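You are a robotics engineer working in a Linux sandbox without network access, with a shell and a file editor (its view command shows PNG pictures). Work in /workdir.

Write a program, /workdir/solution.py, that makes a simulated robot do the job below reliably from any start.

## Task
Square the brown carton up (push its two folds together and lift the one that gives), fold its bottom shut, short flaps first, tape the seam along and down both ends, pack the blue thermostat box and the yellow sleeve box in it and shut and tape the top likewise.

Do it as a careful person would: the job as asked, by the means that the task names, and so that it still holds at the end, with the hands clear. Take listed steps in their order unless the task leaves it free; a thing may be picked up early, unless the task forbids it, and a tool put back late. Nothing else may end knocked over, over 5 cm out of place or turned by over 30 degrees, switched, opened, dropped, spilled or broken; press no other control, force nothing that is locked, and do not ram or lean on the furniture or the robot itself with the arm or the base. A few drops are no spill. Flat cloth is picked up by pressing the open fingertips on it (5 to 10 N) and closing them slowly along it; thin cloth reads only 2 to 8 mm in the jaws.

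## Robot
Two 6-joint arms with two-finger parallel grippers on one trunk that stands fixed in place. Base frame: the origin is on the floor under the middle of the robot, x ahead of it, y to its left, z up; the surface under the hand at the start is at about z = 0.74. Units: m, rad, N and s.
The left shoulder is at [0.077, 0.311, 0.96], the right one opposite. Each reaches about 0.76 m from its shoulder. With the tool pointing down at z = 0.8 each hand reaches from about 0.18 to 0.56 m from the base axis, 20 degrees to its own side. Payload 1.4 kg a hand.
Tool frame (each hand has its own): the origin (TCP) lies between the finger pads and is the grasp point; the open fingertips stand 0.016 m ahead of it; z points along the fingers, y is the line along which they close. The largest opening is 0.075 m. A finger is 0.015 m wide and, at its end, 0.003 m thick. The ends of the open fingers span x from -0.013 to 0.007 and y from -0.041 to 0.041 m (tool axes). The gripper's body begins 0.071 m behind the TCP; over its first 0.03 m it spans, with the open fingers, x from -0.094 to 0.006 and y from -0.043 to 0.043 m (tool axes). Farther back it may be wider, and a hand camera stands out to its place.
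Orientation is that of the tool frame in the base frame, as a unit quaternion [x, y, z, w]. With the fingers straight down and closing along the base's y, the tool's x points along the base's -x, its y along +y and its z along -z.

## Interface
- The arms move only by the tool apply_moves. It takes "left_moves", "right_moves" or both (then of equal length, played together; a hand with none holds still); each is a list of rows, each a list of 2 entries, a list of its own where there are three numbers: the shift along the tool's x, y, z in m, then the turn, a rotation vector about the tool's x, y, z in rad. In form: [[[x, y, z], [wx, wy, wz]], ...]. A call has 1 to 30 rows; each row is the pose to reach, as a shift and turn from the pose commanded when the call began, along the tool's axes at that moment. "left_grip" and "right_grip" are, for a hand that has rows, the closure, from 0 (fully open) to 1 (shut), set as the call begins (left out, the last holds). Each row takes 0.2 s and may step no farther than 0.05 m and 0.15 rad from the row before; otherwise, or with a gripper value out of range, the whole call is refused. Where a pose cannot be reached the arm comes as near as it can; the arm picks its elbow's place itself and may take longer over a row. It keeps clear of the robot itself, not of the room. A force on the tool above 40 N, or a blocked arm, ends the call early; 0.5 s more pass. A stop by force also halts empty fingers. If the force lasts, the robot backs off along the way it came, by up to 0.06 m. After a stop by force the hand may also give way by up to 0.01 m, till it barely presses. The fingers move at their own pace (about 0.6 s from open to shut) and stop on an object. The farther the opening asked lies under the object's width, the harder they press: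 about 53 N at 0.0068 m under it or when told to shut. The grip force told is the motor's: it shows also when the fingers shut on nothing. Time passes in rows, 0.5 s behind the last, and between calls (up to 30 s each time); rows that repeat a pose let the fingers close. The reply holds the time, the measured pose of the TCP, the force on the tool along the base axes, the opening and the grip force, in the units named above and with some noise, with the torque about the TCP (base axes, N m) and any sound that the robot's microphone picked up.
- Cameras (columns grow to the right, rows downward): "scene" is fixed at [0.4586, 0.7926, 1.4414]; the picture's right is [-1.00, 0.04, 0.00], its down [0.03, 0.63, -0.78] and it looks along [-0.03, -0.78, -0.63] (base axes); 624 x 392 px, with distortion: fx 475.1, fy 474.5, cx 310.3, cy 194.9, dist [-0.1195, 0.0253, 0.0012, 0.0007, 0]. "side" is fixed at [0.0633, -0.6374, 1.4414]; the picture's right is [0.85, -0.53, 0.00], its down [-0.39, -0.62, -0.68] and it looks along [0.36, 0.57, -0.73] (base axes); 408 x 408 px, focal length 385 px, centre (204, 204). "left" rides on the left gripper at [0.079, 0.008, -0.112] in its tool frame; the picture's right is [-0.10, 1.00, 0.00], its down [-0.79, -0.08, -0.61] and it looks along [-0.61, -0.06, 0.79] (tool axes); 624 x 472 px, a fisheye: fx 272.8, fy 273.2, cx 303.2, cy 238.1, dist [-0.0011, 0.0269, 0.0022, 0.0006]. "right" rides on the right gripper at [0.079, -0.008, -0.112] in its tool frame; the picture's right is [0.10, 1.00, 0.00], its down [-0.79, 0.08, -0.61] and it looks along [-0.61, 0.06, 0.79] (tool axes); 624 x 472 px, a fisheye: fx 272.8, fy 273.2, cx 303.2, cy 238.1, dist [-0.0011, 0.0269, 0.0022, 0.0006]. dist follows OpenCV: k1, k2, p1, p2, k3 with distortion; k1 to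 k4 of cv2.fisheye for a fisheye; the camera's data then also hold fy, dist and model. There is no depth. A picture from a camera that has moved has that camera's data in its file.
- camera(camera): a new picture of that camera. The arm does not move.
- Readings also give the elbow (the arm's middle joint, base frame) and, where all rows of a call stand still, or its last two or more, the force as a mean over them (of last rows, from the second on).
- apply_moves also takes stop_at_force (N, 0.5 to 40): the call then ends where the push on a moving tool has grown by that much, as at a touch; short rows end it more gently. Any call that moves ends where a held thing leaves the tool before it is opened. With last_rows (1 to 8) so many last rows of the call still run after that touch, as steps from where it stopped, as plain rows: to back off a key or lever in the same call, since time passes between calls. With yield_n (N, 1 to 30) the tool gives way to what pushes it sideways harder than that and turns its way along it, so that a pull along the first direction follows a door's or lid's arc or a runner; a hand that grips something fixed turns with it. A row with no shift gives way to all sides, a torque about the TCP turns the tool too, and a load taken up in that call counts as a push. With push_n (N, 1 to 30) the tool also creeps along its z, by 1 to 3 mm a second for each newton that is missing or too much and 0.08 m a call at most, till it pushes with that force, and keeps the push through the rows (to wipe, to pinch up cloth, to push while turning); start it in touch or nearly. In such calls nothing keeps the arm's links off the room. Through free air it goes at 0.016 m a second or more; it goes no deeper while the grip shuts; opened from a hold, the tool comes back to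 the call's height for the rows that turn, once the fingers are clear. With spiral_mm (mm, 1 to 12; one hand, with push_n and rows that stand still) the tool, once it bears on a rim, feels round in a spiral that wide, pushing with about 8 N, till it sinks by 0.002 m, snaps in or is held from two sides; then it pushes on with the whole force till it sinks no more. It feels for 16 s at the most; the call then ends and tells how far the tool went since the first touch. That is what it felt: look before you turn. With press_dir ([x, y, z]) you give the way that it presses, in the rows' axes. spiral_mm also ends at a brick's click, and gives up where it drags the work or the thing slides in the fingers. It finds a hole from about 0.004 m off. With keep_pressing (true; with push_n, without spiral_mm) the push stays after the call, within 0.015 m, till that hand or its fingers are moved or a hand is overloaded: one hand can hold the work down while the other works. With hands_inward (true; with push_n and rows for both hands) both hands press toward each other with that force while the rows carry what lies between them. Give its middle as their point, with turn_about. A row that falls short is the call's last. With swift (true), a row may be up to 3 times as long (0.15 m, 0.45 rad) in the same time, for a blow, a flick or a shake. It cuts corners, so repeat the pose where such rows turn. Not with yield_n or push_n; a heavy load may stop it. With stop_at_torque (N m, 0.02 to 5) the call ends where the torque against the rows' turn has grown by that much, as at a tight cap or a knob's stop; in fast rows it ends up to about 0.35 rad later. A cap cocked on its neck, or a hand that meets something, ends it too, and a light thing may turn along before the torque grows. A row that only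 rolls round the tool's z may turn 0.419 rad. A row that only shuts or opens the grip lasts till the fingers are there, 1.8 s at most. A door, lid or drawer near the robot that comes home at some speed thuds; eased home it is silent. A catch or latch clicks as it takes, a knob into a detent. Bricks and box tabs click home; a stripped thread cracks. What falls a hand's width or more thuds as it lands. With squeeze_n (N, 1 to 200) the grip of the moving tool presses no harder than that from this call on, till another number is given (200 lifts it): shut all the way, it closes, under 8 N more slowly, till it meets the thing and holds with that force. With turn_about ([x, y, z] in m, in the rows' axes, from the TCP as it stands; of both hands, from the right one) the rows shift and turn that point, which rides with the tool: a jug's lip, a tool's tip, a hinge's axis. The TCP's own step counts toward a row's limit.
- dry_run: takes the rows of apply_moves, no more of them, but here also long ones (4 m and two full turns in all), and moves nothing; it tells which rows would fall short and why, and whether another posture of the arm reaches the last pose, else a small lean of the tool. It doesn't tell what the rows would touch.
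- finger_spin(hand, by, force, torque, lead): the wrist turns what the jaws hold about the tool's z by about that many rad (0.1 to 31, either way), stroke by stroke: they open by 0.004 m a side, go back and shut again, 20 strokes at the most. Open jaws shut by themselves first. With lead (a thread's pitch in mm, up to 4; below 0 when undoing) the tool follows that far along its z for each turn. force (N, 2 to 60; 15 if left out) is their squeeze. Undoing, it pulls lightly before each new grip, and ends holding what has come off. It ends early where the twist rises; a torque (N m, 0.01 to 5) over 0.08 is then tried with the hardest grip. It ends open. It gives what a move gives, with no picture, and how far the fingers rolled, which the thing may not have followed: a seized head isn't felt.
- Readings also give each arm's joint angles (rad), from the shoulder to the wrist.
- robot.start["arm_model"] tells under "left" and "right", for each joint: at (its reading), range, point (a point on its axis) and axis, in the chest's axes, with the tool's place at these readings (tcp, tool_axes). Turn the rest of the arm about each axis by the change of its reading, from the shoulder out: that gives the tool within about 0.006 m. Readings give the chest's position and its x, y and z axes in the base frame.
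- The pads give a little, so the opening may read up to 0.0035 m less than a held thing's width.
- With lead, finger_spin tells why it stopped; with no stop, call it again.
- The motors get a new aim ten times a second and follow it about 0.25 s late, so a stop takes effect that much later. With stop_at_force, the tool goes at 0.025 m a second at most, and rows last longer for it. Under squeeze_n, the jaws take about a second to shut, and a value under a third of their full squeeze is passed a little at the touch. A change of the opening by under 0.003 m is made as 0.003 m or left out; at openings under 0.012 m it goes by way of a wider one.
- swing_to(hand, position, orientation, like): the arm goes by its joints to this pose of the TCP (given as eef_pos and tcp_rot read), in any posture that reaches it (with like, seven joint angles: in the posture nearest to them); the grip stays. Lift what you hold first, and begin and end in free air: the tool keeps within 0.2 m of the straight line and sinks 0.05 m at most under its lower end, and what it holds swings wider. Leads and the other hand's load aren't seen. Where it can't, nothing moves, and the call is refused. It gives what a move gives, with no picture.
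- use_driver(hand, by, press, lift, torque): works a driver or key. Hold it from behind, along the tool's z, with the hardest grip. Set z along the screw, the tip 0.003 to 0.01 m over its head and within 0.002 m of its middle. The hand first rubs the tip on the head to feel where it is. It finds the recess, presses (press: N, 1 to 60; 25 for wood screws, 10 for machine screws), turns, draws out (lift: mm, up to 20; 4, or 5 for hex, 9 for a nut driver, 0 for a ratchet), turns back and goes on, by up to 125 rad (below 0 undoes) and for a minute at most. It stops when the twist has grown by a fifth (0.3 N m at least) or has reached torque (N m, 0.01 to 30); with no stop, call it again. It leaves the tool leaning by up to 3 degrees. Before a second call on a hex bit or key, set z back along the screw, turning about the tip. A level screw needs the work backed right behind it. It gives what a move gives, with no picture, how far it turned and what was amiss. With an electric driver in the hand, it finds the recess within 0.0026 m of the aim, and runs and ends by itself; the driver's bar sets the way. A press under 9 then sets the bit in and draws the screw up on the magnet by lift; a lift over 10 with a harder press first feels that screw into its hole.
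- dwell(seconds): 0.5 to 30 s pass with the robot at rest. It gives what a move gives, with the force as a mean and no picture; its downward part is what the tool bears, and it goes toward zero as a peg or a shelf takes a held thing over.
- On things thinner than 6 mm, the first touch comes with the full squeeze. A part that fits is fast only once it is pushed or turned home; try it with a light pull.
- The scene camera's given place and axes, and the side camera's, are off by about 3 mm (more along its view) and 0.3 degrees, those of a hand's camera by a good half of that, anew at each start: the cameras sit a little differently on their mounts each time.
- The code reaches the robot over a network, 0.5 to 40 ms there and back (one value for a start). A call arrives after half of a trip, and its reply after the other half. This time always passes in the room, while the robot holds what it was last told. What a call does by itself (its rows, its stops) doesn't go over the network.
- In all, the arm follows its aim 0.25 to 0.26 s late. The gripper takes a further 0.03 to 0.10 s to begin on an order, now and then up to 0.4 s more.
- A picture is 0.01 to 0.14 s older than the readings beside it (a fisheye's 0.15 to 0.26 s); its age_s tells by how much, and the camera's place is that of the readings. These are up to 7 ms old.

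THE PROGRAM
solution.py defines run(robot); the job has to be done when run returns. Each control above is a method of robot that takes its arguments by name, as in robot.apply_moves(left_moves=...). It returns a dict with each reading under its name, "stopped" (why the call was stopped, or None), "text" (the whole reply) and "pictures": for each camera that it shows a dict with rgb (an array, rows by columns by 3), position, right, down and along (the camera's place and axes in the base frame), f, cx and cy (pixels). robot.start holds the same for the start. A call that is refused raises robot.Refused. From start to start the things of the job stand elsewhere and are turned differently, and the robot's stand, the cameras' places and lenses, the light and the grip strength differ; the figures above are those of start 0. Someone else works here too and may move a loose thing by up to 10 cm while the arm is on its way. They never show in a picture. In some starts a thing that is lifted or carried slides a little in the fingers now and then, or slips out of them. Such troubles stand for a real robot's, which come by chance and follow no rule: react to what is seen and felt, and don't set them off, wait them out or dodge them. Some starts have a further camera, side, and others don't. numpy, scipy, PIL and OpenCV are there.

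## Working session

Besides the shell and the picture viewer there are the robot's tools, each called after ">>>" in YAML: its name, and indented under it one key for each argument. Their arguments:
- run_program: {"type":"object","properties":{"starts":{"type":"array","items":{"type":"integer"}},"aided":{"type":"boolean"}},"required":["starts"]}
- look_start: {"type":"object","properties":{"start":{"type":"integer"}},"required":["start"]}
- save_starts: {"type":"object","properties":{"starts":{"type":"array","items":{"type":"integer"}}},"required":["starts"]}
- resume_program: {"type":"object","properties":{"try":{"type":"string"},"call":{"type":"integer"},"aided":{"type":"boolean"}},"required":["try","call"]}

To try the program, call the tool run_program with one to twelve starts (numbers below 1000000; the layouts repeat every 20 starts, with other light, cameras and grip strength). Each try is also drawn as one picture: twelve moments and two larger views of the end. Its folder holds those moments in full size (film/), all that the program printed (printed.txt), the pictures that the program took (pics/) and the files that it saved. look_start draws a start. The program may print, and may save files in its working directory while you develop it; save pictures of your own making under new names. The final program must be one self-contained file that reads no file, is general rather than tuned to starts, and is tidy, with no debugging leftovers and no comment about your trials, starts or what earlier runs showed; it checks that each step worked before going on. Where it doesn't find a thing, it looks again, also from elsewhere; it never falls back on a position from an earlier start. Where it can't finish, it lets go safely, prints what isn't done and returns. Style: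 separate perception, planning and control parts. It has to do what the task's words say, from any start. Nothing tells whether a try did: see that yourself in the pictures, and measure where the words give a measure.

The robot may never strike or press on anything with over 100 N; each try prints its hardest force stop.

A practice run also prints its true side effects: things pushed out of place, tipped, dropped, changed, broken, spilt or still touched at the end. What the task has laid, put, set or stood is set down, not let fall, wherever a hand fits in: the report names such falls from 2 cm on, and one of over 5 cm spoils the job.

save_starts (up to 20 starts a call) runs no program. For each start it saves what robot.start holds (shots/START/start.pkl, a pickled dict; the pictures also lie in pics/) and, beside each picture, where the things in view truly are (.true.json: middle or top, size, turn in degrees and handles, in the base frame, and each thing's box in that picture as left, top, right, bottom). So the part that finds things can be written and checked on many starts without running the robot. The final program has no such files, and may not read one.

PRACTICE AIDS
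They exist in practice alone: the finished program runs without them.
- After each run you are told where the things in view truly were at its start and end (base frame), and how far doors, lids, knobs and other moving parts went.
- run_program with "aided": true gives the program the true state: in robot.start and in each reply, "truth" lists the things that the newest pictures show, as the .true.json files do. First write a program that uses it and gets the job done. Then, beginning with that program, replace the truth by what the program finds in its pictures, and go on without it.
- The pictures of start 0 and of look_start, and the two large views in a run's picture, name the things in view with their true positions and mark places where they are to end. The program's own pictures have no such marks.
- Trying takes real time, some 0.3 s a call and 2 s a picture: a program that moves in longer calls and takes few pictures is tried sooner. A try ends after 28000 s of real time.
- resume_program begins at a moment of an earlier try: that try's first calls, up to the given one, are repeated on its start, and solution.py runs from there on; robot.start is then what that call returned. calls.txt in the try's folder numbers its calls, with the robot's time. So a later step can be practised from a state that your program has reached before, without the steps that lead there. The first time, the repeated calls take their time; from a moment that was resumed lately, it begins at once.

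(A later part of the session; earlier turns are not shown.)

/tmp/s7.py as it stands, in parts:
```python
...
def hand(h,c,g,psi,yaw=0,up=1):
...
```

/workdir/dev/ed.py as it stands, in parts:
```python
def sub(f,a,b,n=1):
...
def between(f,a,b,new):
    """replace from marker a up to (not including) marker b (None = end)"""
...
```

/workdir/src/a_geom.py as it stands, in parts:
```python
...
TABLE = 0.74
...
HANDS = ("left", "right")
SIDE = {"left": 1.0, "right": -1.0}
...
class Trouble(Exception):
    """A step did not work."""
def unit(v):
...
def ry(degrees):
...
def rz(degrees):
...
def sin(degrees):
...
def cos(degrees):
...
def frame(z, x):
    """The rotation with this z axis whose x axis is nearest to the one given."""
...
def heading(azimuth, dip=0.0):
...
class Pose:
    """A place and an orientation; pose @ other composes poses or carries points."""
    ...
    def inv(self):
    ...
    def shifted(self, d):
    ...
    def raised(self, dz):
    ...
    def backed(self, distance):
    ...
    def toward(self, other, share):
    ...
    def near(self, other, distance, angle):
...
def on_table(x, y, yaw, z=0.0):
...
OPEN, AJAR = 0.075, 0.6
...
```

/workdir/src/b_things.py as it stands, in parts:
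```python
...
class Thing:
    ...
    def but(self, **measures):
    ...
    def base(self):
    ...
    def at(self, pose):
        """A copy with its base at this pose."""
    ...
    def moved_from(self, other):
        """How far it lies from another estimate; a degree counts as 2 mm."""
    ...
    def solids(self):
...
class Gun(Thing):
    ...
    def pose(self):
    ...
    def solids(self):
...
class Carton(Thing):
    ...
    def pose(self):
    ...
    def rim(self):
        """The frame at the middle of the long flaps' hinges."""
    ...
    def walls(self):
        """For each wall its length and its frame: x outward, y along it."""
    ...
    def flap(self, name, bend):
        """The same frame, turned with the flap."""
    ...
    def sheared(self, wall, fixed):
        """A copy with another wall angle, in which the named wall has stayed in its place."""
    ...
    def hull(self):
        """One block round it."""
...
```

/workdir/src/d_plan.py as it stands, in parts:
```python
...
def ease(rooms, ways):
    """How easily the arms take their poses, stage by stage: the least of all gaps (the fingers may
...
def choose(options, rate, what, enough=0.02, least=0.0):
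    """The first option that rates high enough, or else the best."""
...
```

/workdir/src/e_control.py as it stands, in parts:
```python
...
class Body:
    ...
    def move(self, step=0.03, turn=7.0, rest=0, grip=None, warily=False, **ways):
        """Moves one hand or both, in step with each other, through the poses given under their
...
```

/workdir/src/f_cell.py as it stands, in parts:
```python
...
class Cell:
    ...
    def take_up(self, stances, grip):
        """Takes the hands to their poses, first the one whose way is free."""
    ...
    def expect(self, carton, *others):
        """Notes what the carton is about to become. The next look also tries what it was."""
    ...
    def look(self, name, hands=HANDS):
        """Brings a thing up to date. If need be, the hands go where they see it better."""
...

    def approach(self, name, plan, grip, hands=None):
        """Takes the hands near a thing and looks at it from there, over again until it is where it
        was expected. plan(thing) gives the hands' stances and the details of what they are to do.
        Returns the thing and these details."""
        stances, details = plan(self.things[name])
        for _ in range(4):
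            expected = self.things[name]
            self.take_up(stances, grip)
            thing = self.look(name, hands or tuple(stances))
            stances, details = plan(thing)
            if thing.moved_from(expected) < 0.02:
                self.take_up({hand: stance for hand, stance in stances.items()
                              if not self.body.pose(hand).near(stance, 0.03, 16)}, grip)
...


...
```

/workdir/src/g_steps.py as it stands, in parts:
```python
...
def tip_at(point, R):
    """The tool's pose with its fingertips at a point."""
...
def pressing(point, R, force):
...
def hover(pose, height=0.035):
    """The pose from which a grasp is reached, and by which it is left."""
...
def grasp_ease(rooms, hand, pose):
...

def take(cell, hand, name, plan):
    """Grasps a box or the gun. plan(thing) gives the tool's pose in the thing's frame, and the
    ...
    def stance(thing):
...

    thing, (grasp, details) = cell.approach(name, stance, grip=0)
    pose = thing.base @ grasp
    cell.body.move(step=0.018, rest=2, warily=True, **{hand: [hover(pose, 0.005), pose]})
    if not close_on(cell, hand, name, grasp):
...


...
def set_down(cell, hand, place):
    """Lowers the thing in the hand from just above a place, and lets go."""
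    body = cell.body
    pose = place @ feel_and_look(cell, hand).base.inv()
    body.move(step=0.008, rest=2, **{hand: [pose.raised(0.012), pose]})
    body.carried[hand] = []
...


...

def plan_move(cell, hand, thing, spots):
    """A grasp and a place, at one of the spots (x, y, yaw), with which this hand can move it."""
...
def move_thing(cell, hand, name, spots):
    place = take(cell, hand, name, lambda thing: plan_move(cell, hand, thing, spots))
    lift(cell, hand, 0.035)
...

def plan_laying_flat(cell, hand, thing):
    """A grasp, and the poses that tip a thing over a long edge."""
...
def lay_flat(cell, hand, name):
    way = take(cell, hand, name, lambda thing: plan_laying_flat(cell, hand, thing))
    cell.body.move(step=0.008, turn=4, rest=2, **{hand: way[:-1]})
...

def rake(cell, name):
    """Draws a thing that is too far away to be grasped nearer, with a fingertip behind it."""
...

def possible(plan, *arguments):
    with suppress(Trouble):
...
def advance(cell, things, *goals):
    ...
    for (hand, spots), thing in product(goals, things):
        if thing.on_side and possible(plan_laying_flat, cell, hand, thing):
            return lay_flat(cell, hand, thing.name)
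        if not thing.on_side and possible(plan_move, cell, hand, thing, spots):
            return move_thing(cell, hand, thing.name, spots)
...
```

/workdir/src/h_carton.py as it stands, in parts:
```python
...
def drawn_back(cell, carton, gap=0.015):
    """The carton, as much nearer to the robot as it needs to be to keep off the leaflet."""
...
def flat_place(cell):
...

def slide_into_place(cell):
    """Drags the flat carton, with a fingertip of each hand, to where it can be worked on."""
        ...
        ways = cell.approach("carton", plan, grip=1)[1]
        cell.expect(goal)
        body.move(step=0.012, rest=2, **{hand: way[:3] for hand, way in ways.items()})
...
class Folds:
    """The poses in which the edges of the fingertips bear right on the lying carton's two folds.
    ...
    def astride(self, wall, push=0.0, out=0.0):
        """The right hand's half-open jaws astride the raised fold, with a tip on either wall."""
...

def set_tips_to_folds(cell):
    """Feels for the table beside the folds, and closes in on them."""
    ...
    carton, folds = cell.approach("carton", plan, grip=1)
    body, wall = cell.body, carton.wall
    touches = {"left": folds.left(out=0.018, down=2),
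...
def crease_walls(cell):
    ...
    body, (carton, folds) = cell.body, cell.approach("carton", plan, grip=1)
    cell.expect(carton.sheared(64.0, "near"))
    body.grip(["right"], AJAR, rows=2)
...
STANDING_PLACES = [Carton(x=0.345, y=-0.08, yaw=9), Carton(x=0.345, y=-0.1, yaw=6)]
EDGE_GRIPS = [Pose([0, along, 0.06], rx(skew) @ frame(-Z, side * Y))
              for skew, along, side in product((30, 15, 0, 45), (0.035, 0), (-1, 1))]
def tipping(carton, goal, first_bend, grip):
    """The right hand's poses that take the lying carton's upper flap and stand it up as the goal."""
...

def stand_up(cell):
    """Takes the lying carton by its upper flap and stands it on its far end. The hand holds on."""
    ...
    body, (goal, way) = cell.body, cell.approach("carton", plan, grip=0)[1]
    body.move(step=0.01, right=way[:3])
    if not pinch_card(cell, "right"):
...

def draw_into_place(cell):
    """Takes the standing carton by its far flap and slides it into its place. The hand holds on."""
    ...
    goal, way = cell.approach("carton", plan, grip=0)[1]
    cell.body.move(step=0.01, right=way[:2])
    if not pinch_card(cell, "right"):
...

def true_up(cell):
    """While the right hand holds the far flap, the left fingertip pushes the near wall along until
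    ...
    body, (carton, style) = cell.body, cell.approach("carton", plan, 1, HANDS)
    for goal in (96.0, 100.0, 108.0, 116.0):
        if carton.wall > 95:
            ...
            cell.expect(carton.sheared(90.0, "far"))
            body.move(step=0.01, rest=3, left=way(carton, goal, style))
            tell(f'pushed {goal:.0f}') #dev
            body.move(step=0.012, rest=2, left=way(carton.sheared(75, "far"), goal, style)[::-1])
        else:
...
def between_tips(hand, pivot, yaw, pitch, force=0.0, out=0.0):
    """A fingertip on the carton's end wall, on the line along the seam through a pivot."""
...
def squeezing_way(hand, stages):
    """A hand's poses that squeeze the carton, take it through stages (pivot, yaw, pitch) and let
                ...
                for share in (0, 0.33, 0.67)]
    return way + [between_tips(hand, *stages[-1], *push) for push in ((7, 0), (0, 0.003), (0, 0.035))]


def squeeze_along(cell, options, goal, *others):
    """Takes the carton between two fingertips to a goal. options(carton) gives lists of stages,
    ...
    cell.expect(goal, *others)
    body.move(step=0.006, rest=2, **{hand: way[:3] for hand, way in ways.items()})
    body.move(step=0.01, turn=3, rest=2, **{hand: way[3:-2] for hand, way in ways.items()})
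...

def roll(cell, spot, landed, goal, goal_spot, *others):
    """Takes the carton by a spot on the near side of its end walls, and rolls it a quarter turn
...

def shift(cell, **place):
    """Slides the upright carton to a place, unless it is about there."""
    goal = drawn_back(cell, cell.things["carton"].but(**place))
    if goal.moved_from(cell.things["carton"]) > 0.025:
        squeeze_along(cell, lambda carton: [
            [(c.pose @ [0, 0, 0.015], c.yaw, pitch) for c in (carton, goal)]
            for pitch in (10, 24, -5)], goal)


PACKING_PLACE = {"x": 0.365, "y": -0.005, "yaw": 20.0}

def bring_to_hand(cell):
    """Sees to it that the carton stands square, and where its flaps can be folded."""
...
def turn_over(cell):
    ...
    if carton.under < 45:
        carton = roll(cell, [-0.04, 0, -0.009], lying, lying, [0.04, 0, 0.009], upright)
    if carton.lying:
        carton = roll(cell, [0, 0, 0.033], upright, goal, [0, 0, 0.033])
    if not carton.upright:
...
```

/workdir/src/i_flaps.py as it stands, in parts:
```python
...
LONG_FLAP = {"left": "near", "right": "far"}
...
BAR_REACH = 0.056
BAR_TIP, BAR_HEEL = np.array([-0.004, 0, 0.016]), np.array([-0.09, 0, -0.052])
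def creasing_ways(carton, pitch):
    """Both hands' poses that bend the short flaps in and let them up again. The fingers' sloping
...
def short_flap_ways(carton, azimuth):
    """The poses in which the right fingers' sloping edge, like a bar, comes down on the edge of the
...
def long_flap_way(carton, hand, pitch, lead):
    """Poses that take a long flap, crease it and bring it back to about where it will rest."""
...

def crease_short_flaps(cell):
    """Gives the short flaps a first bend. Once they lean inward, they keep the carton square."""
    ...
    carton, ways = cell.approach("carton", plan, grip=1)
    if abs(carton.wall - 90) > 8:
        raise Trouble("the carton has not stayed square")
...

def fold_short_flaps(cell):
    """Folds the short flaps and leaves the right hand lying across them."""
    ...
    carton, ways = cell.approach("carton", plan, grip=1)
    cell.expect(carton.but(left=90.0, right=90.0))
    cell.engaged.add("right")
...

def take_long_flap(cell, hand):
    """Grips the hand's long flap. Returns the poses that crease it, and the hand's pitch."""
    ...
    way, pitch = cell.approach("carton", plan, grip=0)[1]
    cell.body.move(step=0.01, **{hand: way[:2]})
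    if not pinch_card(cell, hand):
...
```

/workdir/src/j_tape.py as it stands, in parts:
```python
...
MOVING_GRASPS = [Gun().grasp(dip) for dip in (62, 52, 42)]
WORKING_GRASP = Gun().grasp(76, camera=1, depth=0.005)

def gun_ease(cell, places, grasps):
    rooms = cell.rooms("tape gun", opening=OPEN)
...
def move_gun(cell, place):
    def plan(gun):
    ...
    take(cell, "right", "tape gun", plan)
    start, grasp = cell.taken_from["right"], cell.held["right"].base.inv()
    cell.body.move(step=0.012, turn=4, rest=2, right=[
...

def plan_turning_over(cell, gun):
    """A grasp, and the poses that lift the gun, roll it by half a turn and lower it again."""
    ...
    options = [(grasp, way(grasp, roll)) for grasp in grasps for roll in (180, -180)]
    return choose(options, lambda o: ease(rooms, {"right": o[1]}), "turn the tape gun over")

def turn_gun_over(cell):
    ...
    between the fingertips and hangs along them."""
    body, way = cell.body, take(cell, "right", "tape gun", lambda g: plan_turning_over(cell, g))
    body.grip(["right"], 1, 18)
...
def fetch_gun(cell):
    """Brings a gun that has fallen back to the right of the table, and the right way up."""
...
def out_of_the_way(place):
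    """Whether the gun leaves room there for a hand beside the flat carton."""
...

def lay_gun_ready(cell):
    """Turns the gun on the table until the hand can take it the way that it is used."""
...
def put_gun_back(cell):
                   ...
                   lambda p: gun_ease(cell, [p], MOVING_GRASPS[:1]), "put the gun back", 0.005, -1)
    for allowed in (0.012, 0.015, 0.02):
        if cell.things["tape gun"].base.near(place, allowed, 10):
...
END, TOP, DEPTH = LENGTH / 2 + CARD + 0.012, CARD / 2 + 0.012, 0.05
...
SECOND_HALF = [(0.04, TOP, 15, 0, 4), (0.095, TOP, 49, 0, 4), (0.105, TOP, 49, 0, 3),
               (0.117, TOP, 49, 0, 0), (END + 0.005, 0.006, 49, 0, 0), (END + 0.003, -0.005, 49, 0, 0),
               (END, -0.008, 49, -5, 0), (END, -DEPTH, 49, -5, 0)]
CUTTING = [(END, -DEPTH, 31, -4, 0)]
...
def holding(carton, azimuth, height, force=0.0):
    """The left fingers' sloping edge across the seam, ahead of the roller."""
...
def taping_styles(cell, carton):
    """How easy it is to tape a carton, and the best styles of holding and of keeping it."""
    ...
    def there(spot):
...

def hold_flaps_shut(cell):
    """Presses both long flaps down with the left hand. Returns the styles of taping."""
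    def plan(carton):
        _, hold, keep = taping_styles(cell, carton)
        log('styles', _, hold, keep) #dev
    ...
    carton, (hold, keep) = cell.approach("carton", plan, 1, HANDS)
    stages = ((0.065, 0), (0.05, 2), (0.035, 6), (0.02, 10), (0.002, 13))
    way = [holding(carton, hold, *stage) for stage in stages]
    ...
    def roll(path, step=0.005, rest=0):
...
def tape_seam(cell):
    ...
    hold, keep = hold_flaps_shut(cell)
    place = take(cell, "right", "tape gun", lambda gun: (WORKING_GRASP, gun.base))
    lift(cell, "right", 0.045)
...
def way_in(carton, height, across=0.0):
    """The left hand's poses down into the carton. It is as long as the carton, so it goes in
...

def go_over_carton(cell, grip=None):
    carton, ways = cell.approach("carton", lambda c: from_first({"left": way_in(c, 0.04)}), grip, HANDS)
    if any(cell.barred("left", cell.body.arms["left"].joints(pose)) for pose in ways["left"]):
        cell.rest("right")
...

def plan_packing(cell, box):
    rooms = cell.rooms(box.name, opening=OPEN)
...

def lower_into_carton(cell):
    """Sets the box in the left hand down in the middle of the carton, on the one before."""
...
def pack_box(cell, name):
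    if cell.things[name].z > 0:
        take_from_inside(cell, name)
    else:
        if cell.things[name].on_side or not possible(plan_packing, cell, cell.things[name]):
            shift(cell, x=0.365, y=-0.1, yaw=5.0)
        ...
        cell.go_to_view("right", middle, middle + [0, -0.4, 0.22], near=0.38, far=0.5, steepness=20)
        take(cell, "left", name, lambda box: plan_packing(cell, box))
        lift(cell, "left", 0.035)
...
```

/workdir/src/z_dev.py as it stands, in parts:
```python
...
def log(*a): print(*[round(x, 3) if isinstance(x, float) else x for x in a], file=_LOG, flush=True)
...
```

View /workdir/v/a.png

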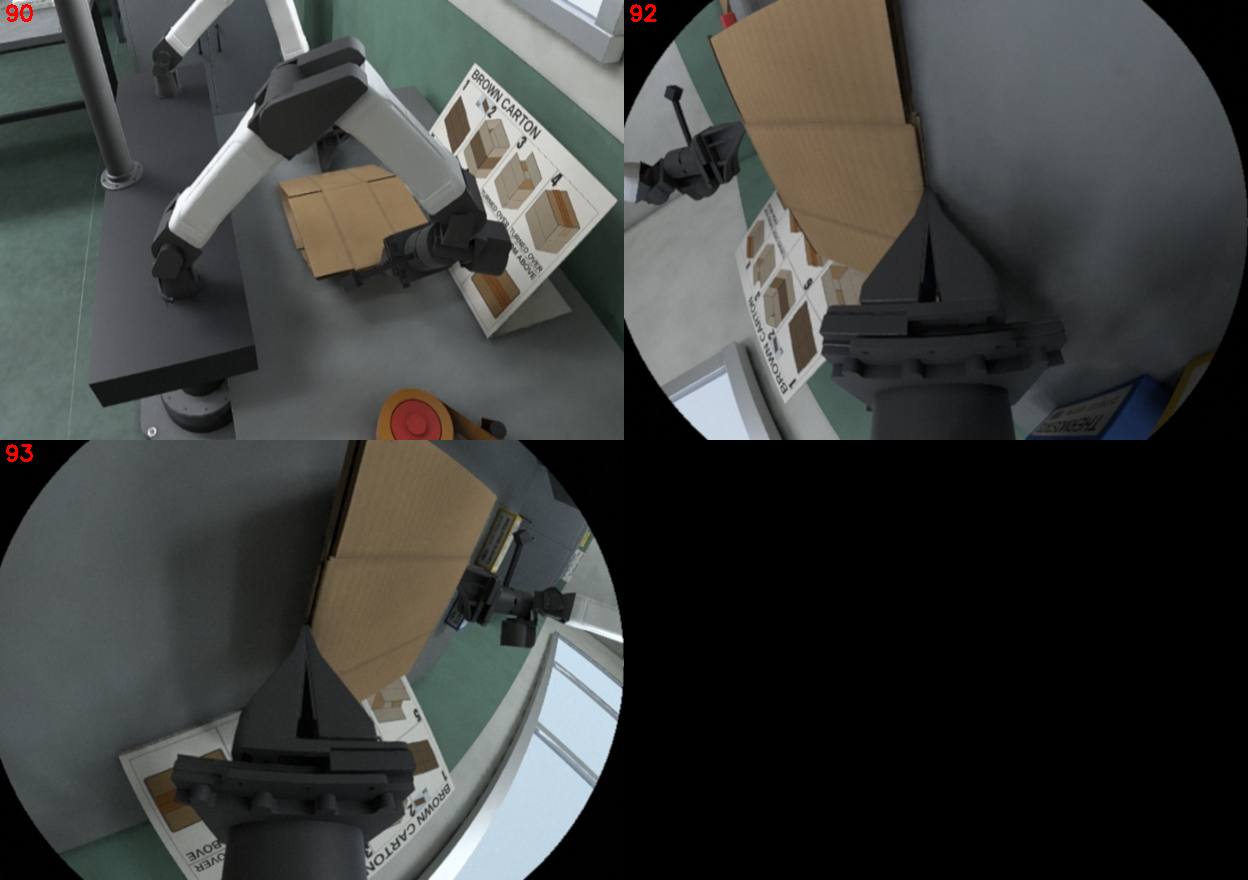

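```bash
cd /workdir && python3 - <<'E'
exec(open('dev/ed.py').read())
sub('j_tape.py','(END + 0.003, -0.005, 49, 0, 0)','(END + 0.003, -0.013, 49, 0, 0)')
sub('j_tape.py','(END, -0.008, 49, -5, 0)','(END, -0.014, 49, -5, 0)')
E
dev/build.sh - && OMP_NUM_THREADS=1 python3 dev/mock3.py 17 4 7 10 >/dev/null; mkdir -p /tmp/ref; for k in 17 4 7 10; do cp /tmp/mock/$k/log.txt /tmp/ref/$k.txt; done; rm -rf src_before_split; cp -r src src_before_split
python3 - <<'E'
exec(open('dev/ed.py').read())
# ---- cell.approach
between('f_cell.py','    def approach',None,'''    def approach(self, name, plan, *arguments, grip=1, eyes=None):
        """Takes the hands near a thing and looks at it from there, over again until it is where it
        was expected. plan(cell, thing, *arguments) gives the hands' stances and the details of what
        they are to do. Returns the thing and these details."""
        stances, details = plan(self, self.things[name], *arguments)
        for _ in range(4):
            expected = self.things[name]
            self.take_up(stances, grip)
            thing = self.look(name, eyes or tuple(stances))
            stances, details = plan(self, thing, *arguments)
            if thing.moved_from(expected) < 0.02:
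                self.take_up({hand: stance for hand, stance in stances.items()
                              if not self.body.pose(hand).near(stance, 0.03, 16)}, grip)
                return thing, details
        raise Trouble(f"the {name} does not stay in its place")


def from_first(ways):
    """A plan whose stances are the first poses of the hands' ways."""
    return {hand: way[0] for hand, way in ways.items()}, ways
''')
G='g_steps.py'
between(G,'def take(cell','    pose = thing.base @ grasp\n','''def plan_taking(cell, thing, hand, plan, *arguments):
    """plan(cell, thing, hand, *arguments) gives a grasp, as the tool's pose in the thing's frame,
    and the details of where the thing is to go."""
    grasp, details = plan(cell, thing, hand, *arguments)
    return {hand: hover(thing.base @ grasp)}, (grasp, details)


def take(cell, hand, name, plan, *arguments):
    """Grasps a box or the gun as the plan says. Returns the plan's details."""
    thing, (grasp, details) = cell.approach(name, plan_taking, hand, plan, *arguments, grip=0)
''')
sub(G,'def plan_move(cell, hand, thing, spots)','def plan_move(cell, thing, hand, spots)')
sub(G,'lambda thing: plan_move(cell, hand, thing, spots))','plan_move, spots)')
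sub(G,'def plan_laying_flat(cell, hand, thing)','def plan_laying_flat(cell, thing, hand)')
sub(G,'lambda thing: plan_laying_flat(cell, hand, thing))','plan_laying_flat)')
sub(G,'possible(plan_laying_flat, cell, hand, thing)','possible(plan_laying_flat, cell, thing, hand)')
sub(G,'possible(plan_move, cell, hand, thing, spots)','possible(plan_move, cell, thing, hand, spots)')
between(G,'def rake','def possible','''def plan_raking(cell, thing):
    rooms, block = cell.rooms(thing.name), thing.solids()[-1]
    middle = np.array([*block.pose.p[:2], TABLE])
    out = unit(middle - [0.25, np.clip(middle[1] + 0.15, -0.4, 0), TABLE])
    edge = np.min(block.half / (np.abs(out @ block.pose.R) + 1e-9))

    def way(dip):
        R = frame(cos(dip) * out - sin(dip) * Z, -out)
        stages = ((0, 0.07), (0.03, 0.06), (0.03, 0.02), (-0.06, 0.02), (-0.055, 0.07))
        return [tip_at(middle + out * (edge + beyond) + Z * z, R) for beyond, z in stages]

    options = [{hand: way(dip)} for dip in (65, 55, 48, 42) for hand in HANDS]
    return from_first(choose(options, lambda o: ease(rooms, o), f"reach the {thing.name}", 0.012))


def rake(cell, name):
    """Draws a thing that is too far away to be grasped nearer, with a fingertip behind it."""
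    _, ways = cell.approach(name, plan_raking)
    cell.body.move(step=0.012, rest=2, **ways)
    cell.look(name, tuple(ways))


''')
H='h_carton.py'
between(H,'def slide_into_place','        cell.expect(goal)','''def sliding_way(carton, goal, hand, azimuth, dip, x):
    R = frame(heading(azimuth, dip), -X)
    spots = [carton.base.toward(goal.base, share) @ [x, 0.13 * SIDE[hand], 0.009]
             for share in np.linspace(0, 1, 5)]
    drag = 2.5 * unit(spots[-1] - spots[0])
    return ([tip_at(spots[0] + 0.05 * Z, R), tip_at(spots[0], R), pressing(spots[0], R, -7 * Z)]
            + [pressing(spot, R, drag - 7 * Z) for spot in spots[1:]]
            + [tip_at(spots[-1], R), tip_at(spots[-1] + 0.06 * Z, R)])


def plan_sliding(cell, carton, goal):
    rooms, what = cell.rooms("carton"), "slide the carton"
    left = choose((sliding_way(carton, goal, "left", *style)
                   for style in product((-60, -80), (60, 50, 40), (0, -0.03, 0.03, 0.07))),
                  lambda way: ease(rooms, {"left": way[1:]}), what, 0.025)
    right = choose((sliding_way(carton, goal, "right", *style)
                    for style in product((30, 90, 140), (75, 60), (0, 0.03, 0.06))),
                   lambda way: ease(rooms, {"left": left[1:], "right": way[1:]}), what, 0.022)
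    return from_first({"left": left, "right": right})


def slide_into_place(cell):
    """Drags the flat carton, with a fingertip of each hand, to where it can be worked on."""
    body, goal = cell.body, flat_place(cell)
    for allowed in (0.02, 0.025, 0.035):
        if cell.things["carton"].moved_from(goal) < allowed:
            return
        _, ways = cell.approach("carton", plan_sliding, goal)
''')
between(H,'def set_tips_to_folds','    body, wall = cell.body','''def plan_folds(_, carton, astride):
    folds = Folds(carton)
    if astride:
        return {"left": folds.left(out=0.025).raised(0.02),
                "right": folds.astride(carton.wall, out=0.06).raised(0.01)}, folds
    return {"left": folds.left(out=0.025).raised(0.04),
            "right": folds.right(carton.wall, out=0.025).raised(0.035)}, folds


def set_tips_to_folds(cell):
    """Feels for the table beside the folds, and closes in on them."""
    carton, folds = cell.approach("carton", plan_folds, False)
''')
between(H,'def plan_folds','def set_tips_to_folds','''def plan_opening(_cell, carton):
    folds = Folds(carton)
    return {"left": folds.left(out=0.025).raised(0.04),
            "right": folds.right(carton.wall, out=0.025).raised(0.035)}, folds


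def plan_creasing_walls(_cell, carton):
    folds = Folds(carton)
    return {"left": folds.left(out=0.025).raised(0.02),
            "right": folds.astride(carton.wall, out=0.06).raised(0.01)}, folds


''')
sub(H,'plan_folds, False)','plan_opening)')
between(H,'''    def plan(carton):
        folds = Folds(carton)''','    cell.expect(carton.sheared(64','''    body, (carton, folds) = cell.body, cell.approach("carton", plan_creasing_walls)
''')
between(H,'def stand_up','    body.move(step=0.01, right=way[:3])','''def plan_standing_up(cell, carton):
    wide, shut = cell.rooms("carton", opening=OPEN), cell.rooms("carton")
    goals = [place.sheared(carton.wall, "far") for place in STANDING_PLACES]
    goal, way = choose(
        ((goal, tipping(carton, goal, bend, grip))
         for goal, bend, grip in product(goals, (32, 45, 55), EDGE_GRIPS)),
        lambda o: min(ease(wide, {"right": o[1][:3]}), ease(shut, {"right": o[1][3:]})),
        "stand the carton up", 0.022)
    return {"right": way[0]}, (goal, way)


def stand_up(cell):
    """Takes the lying carton by its upper flap and stands it on its far end. The hand holds on."""
    body, (_, (goal, way)) = cell.body, cell.approach("carton", plan_standing_up, grip=0)
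''')
sub(H,'''    body, (_, (goal, way)) = cell.body, cell.approach("carton", plan_standing_up, grip=0)
''','''    body = cell.body
    _, (goal, way) = cell.approach("carton", plan_standing_up, grip=0)
''')
between(H,'def draw_into_place','    cell.body.move(step=0.01, right=way[:2])','''def plan_drawing_in(cell, carton):
    rooms = cell.rooms("carton", opening=OPEN)
    goal = carton.at(STANDING_PLACES[0].sheared(carton.wall, "far").base)
    first, last = (c.flap("far", carton.far) for c in (carton, goal))
    grips = [Pose(grip.p, ry(-lean) @ grip.R) for lean in (0, 12) for grip in EDGE_GRIPS]
    way = choose(([(first @ grip).backed(0.05), first @ grip, last @ grip] for grip in grips),
                 lambda w: ease(rooms, {"right": w}), "take the far flap", 0.015, -0.005)
    return {"right": way[0]}, (goal, way)


def draw_into_place(cell):
    """Takes the standing carton by its far flap and slides it into its place. The hand holds on."""
    _, (goal, way) = cell.approach("carton", plan_drawing_in, grip=0)
''')
between(H,'def true_up','    for goal in (96.0','''def truing_way(carton, goal, style):
    """The left fingertip's poses that push the near wall along until the walls are at the goal."""
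    def push(wall, out=0.0):
        point = carton.sheared(wall, "far").walls()["left"][1] @ [0.005 + out, 0.05, 0.03]
        return tip_at(point, carton.base.R @ frame(heading(*style), -X))

    return [push(carton.wall, 0.035)] + [push(wall) for wall in np.linspace(carton.wall, goal, 6)]


def plan_truing(cell, carton):
    if carton.lying:
        raise Trouble("the carton has not stood up")
    rooms, held = cell.rooms("carton"), [cell.body.pose("right")] * 7
    style = choose(product((-80, -65, -50), (35, 25, 45)),
                   lambda s: ease(rooms, {"left": truing_way(carton, 110, s), "right": held}),
                   "square the carton")
    return {"left": truing_way(carton, 90, style)[0]}, style


def true_up(cell):
    """While the right hand holds the far flap, the left fingertip pushes the near wall along until
    the carton stays square."""
    body, (carton, style) = cell.body, cell.approach("carton", plan_truing, eyes=HANDS)
''')
sub(H,'left=way(carton, goal, style))','left=truing_way(carton, goal, style))')
sub(H,'''            body.move(step=0.012, rest=2, left=way(carton.sheared(75, "far"), goal, style)[::-1])''','''            way_back = truing_way(carton.sheared(75, "far"), goal, style)[::-1]
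            body.move(step=0.012, rest=2, left=way_back)''')
sub(H,'''    return way + [between_tips(hand, *stages[-1], *push) for push in ((7, 0), (0, 0.003), (0, 0.035))]''','''    return way + [between_tips(hand, *stages[-1], force, out)
                  for force, out in ((7, 0), (0, 0.003), (0, 0.035))]''')
between(H,'def squeeze_along','    body.move(step=0.006, rest=2, **{hand: way[:3]','''def plan_squeezing(cell, options):
    """Each hand picks its own from these lists of stages."""
    rooms = cell.rooms("carton")
    return from_first({hand: choose((squeezing_way(hand, stages) for stages in options),
                                    lambda way: ease(rooms, {hand: way}),
                                    "take the carton between them", 0.012) for hand in HANDS})


def plan_rolling(cell, carton, goal, landed, spot, goal_spot):
    """Takes the carton by a spot on the near side of its end walls, and rolls it a quarter turn
    away from the robot; its weight swings it the way that the hands turn. Then it is slid from
    where it has landed to its goal."""
    first, down, last = carton.pose @ spot, landed.pose @ goal_spot, goal.pose @ goal_spot
    corners = (carton.hull().corners() - first) @ carton.base.R
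    radius = np.hypot(corners[:, 0].max(), corners[:, 2].min())
    ready = np.array([np.clip(first[0], 0.365, 0.39), down[1], first[2]])
    high = np.array([down[0] - 0.42 * radius, down[1], TABLE + radius + 0.01])
    return plan_squeezing(cell, [
        [(first, carton.yaw, pitch), (ready, 0, 52 - spared), (high, 0, 20), (high, 0, spared - 12),
         ((high + down) / 2 + 0.005 * Z, 0, spared - 12), (down, 0, spared - 12),
         (last, goal.yaw, 5)]
        for spared in (0, 4, 8) for pitch in (52 - spared, 38, 24, 10)])


def plan_shifting(cell, carton, goal):
    return plan_squeezing(cell, [[(c.pose @ [0, 0, 0.015], c.yaw, pitch) for c in (carton, goal)]
                                 for pitch in (10, 24, -5)])


def squeeze_along(cell, plan, goal, *arguments, others=()):
    """Takes the carton between two fingertips to a goal. Returns what it has become, which may
    also be one of the others."""
    body, (_, ways) = cell.body, cell.approach("carton", plan, goal, *arguments)
    cell.expect(goal, *others)
''')
between(H,'def roll(cell','PACKING_PLACE = ','''def shift(cell, **place):
    """Slides the upright carton to a place, unless it is about there."""
    goal = drawn_back(cell, cell.things["carton"].but(**place))
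    if goal.moved_from(cell.things["carton"]) > 0.025:
        squeeze_along(cell, plan_shifting, goal)


''')
sub(H,'''roll(cell, [-0.04, 0, -0.009], lying, lying, [0.04, 0, 0.009], upright)''','''squeeze_along(cell, plan_rolling, lying, lying, [-0.04, 0, -0.009],
                               [0.04, 0, 0.009], others=[upright])''')
sub(H,'roll(cell, [0, 0, 0.033], upright, goal, [0, 0, 0.033])','squeeze_along(cell, plan_rolling, goal, upright, [0, 0, 0.033], [0, 0, 0.033])')
I='i_flaps.py'
between(I,'def crease_short_flaps','    if abs(carton.wall - 90) > 8','''def plan_creasing(cell, carton):
    rooms, options = cell.rooms("carton"), (creasing_ways(carton, pitch) for pitch in (18, 25, 32))
    return from_first(choose(options, lambda o: ease(rooms, o), "crease the short flaps"))


def crease_short_flaps(cell):
    """Gives the short flaps a first bend. Once they lean inward, they keep the carton square."""
    bring_to_hand(cell)
    carton, ways = cell.approach("carton", plan_creasing)
''')
between(I,'def fold_short_flaps','    cell.expect(carton.but(left=90.0','''def plan_short_flaps(cell, carton):
    rooms = cell.rooms("carton")
    options = (short_flap_ways(carton, azimuth) for azimuth in (90, 96, 85))
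    return from_first(choose(options, lambda o: ease(rooms, o), "fold the short flaps", 0.015))


def fold_short_flaps(cell):
    """Folds the short flaps and leaves the right hand lying across them."""
    carton, ways = cell.approach("carton", plan_short_flaps)
''')
between(I,'def take_long_flap','    cell.body.move(step=0.01, **{hand: way[:2]})','''def plan_long_flap(cell, carton, hand):
    bar = carton.rim.inv() @ cell.body.pose("right") @ BAR_TIP
    if "right" in cell.engaged and abs(bar[1] - BAR_REACH) > 0.02:
        raise Trouble("the short flaps are not both held down")
    wide, shut = cell.rooms("carton", opening=OPEN), cell.rooms("carton")
    pitches = (20, 15, 25, 10, 30, 5) if hand == "left" else (30, 35, 25, 40, 20, 45)
    way, pitch = choose(
        ((long_flap_way(carton, hand, pitch, lead), pitch)
         for pitch, lead in product(pitches, (0, 15, 22))),
        lambda o: min(ease(wide, {hand: o[0][:2]}), ease(shut, {hand: o[0][2:]})),
        f"fold the {LONG_FLAP[hand]} flap", 0.018)
    return {hand: way[0]}, (way, pitch)


def take_long_flap(cell, hand):
    """Grips the hand's long flap. Returns the poses that crease it, and the hand's pitch."""
    _, (way, pitch) = cell.approach("carton", plan_long_flap, hand, grip=0)
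''')
J='j_tape.py'
between(J,'def gun_ease','    start, grasp = cell.taken_from','''def gun_ease(cell, places, grasps, hand="right"):
    rooms = cell.rooms("tape gun", opening=OPEN)
    return min(grasp_ease(rooms, hand, place @ grasp) for place, grasp in product(places, grasps))


def plan_gun_move(cell, gun, hand, place):
    return choose(MOVING_GRASPS, lambda grasp: gun_ease(cell, [gun.base, place], [grasp], hand),
                  "move the tape gun", 0.01, -0.03), place


def plan_using_gun(_cell, gun, _hand):
    return WORKING_GRASP, gun.base


def move_gun(cell, place):
    take(cell, "right", "tape gun", plan_gun_move, place)
''')
sub(J,'def plan_turning_over(cell, gun):','def plan_turning_over(cell, gun, hand):')
sub(J,'ease(rooms, {"right": o[1]}), "turn the tape gun over")','ease(rooms, {hand: o[1]}), "turn the tape gun over")')
sub(J,'lambda g: plan_turning_over(cell, g))','plan_turning_over)')
between(J,'def lay_gun_ready','    for allowed in (0.012','''def ready_place(cell, gun):
    """The nearest place where the hand can take the gun the way that it is used."""
    spots = product(np.arange(0.36, 0.5, 0.03), np.arange(-0.64, -0.5, 0.03), (35, 45, 55))
    spots = sorted(spots, key=lambda s: np.hypot(s[0] - gun.x, s[1] - gun.y) + 0.001 * s[2])
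    places = filter(out_of_the_way, (on_table(*spot) for spot in spots))
    grasps = [MOVING_GRASPS[0], WORKING_GRASP]
    return choose(places, lambda place: gun_ease(cell, [place], grasps), "turn the tape gun")


def home_place(cell):
    """Where the gun was found or, if that is at the end of the reach, a little nearer."""
    home = cell.homes["tape gun"]
    nearer = (home @ Pose(R=rz(-10))).shifted([-0.016, 0.016, 0])
    return choose((home.toward(nearer, share) for share in (0, 0.5, 1)),
                  lambda p: gun_ease(cell, [p], MOVING_GRASPS[:1]), "put the gun back", 0.005, -1)


def lay_gun_ready(cell):
    cell.look("tape gun", ("right",))
    fetch_gun(cell)
    for _ in range(3):
        gun = cell.things["tape gun"]
        if out_of_the_way(gun.base) and gun_ease(cell, [gun.base], [WORKING_GRASP]) > 0.01:
            return
        move_gun(cell, ready_place(cell, gun))
    raise Trouble("the tape gun does not lie so that it can be used")


def put_gun_back(cell):
    if "tape gun" not in cell.homes:
        return
    fetch_gun(cell)
    place = home_place(cell)
''')
between(J,'def hold_flaps_shut','    stages = ((0.065','''def plan_holding(cell, carton):
    _, hold, keep = taping_styles(cell, carton)
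    log('styles', _, hold, keep) #dev
    return {"left": holding(carton, hold, 0.085)}, (hold, keep)


def hold_flaps_shut(cell):
    """Presses both long flaps down with the left hand. Returns the styles of taping."""
    carton, (hold, keep) = cell.approach("carton", plan_holding, eyes=HANDS)
''')
sub(J,'lambda gun: (WORKING_GRASP, gun.base))','plan_using_gun)')
between(J,'def go_over_carton','    if any(cell.barred','''def plan_going_in(_cell, carton):
    return from_first({"left": way_in(carton, 0.04)})


def go_over_carton(cell, grip=None):
    carton, ways = cell.approach("carton", plan_going_in, grip=grip, eyes=HANDS)
''')
between(J,'def plan_packing','def lower_into_carton','''def plan_packing(cell, box, hand):
    rooms = cell.rooms(box.name, opening=OPEN)
    return choose(box.grasps((0,), (0,)), lambda grasp: ease(rooms, {hand: [box.base @ grasp]}),
                  f"take the {box.name}"), None


''')
sub(J,'''    if cell.things[name].z > 0:
        take''','''    box = cell.things[name]
    if box.z > 0:
        take''')
sub(J,'if cell.things[name].on_side or not possible(plan_packing, cell, cell.things[name]):','if box.on_side or not possible(plan_packing, cell, box, "left"):')
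sub(J,'lambda box: plan_packing(cell, box))','plan_packing)')
E
dev/build.sh - && OMP_NUM_THREADS=1 python3 dev/mock3.py 17 4 7 10 | cut -c1-100; for k in 17 4 7 10; do diff <(sed 's/real=.*//' /tmp/mock/$k/log.txt) <(sed 's/real=.*//' /tmp/ref/$k.txt) | head -5; done
python3 - <<'E'
import ast
for f in ('e_control','f_cell','g_steps','h_carton','i_flaps','j_tape'):
    t=ast.parse(open(f'/workdir/src/{f}.py').read())
    print(f,' '.join(getattr(n,'name',None) or ast.unparse(n.targets[0]).strip('()').split(',')[0] for n in t.body))
E
```

```text
start 17 226 calls 677 s robot 27 s cpu {'margin': (0.05, 22), 'fixed': (0.012, 133, 'left'), 'arms'
start 4 210 calls 613 s robot 30 s cpu {'margin': (0.02, 163), 'fixed': (-0.004, 168, 'left'), 'arms
start 7 227 calls 671 s robot 26 s cpu {'margin': (0.02, 92), 'fixed': (0.012, 133, 'left'), 'arms':
start 10 213 calls 632 s robot 25 s cpu {'margin': (0.1, 160), 'fixed': (0.012, 120, 'left'), 'arms'
e_control Stopped Press Body camera_pose Eyes
f_cell UNKNOWN RESTS Cell from_first
g_steps BOXES FLAT survey find_leaflet calibrate find_things tip_at pressing hover grasp_ease close_on plan_taking take lift holds feel_and_look let_go set_down put SLOTS HANDOVERS plan_move move_thing plan_laying_flat lay_flat plan_raking rake possible advance in_slot clear_the_table
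h_carton drawn_back flat_place sliding_way plan_sliding slide_into_place Folds plan_opening plan_creasing_walls set_tips_to_folds open_carton crease_walls make_room_for_folds square_up pinch_card release_card STANDING_PLACES EDGE_GRIPS tipping plan_standing_up stand_up plan_drawing_in draw_into_place truing_way plan_truing true_up stand_bottom_up between_tips squeezing_way plan_squeezing plan_rolling plan_shifting squeeze_along shift PACKING_PLACE bring_to_hand turn_over
i_flaps LONG_FLAP BENT BAR_REACH BAR_TIP creasing_ways short_flap_ways flap_grip long_flap_way plan_creasing crease_short_flaps plan_short_flaps fold_short_flaps plan_long_flap take_long_flap bend_flap crease_long_flap carry fold_flaps
j_tape MOVING_GRASPS WORKING_GRASP gun_ease plan_gun_move plan_using_gun move_gun HANDLE_END GUN_SPOTS TURNING_SPOTS STOPOVERS plan_turning_over turn_gun_over fetch_gun out_of_the_way ready_place home_place lay_gun_ready put_gun_back END WAITING ONTO_FIRST_END UP_FIRST_END FIRST_HALF SECOND_HALF CUTTING LEAVING FULL_TAIL NOSE_DOWN roller_way holding keeping taping_styles taping_place plan_holding hold_flaps_shut lay_tape tape_holds tape_seam floor way_in plan_going_in go_over_carton find_inside take_from_inside plan_packing lower_into_carton pack_box pack
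```

```bash
cd /workdir && wc -l src/*.py && cat dev/final.sh && cat dev/build.sh && ls /tmp/ref /tmp/mock 2>/dev/null
```

```text
   320 src/a_geom.py
   275 src/b_things.py
   379 src/c_see.py
   172 src/d_plan.py
   163 src/e_control.py
   147 src/f_cell.py
   290 src/g_steps.py
   410 src/h_carton.py
   172 src/i_flaps.py
   376 src/j_tape.py
   119 src/y_run.py
    88 src/z_dev.py
  2911 total
#!/bin/bash
# final build: no harness, no #dev lines
cd /workdir; cat $(ls src/[a-y]_*.py | grep -v x_exp) | grep -v '#dev$' > solution.py; python3 -m py_compile solution.py; grep -nE '\b(log|tell|log_fit|tell_gun|_D)\(' solution.py | grep -v np.log; wc -l solution.py
#!/bin/bash
# build.sh [last step or -] [step rundirs...]  -> development build (resumes at that step in whichever run matches)
cd /workdir; L=${1:--}; [ "$L" = - ] && L=None; S=$2; shift; shift
( cat src/[a-z]_*.py; echo "LAST=$L"; if [ -n "$S" ]; then echo "RESUME=('$*'.split(),$S)"; for d in $*; do echo $d $(grep "== step $S " runs/$d/log.txt) >&2; done; else echo "RESUME=None"; fi ) > solution.py
/tmp/mock:
0
1
10
11
12
13
14
15
16
17
18
19
2
3
4
5
6
7
8
9
cal.pkl
rec

/tmp/ref:
10.txt
17.txt
4.txt
7.txt
```

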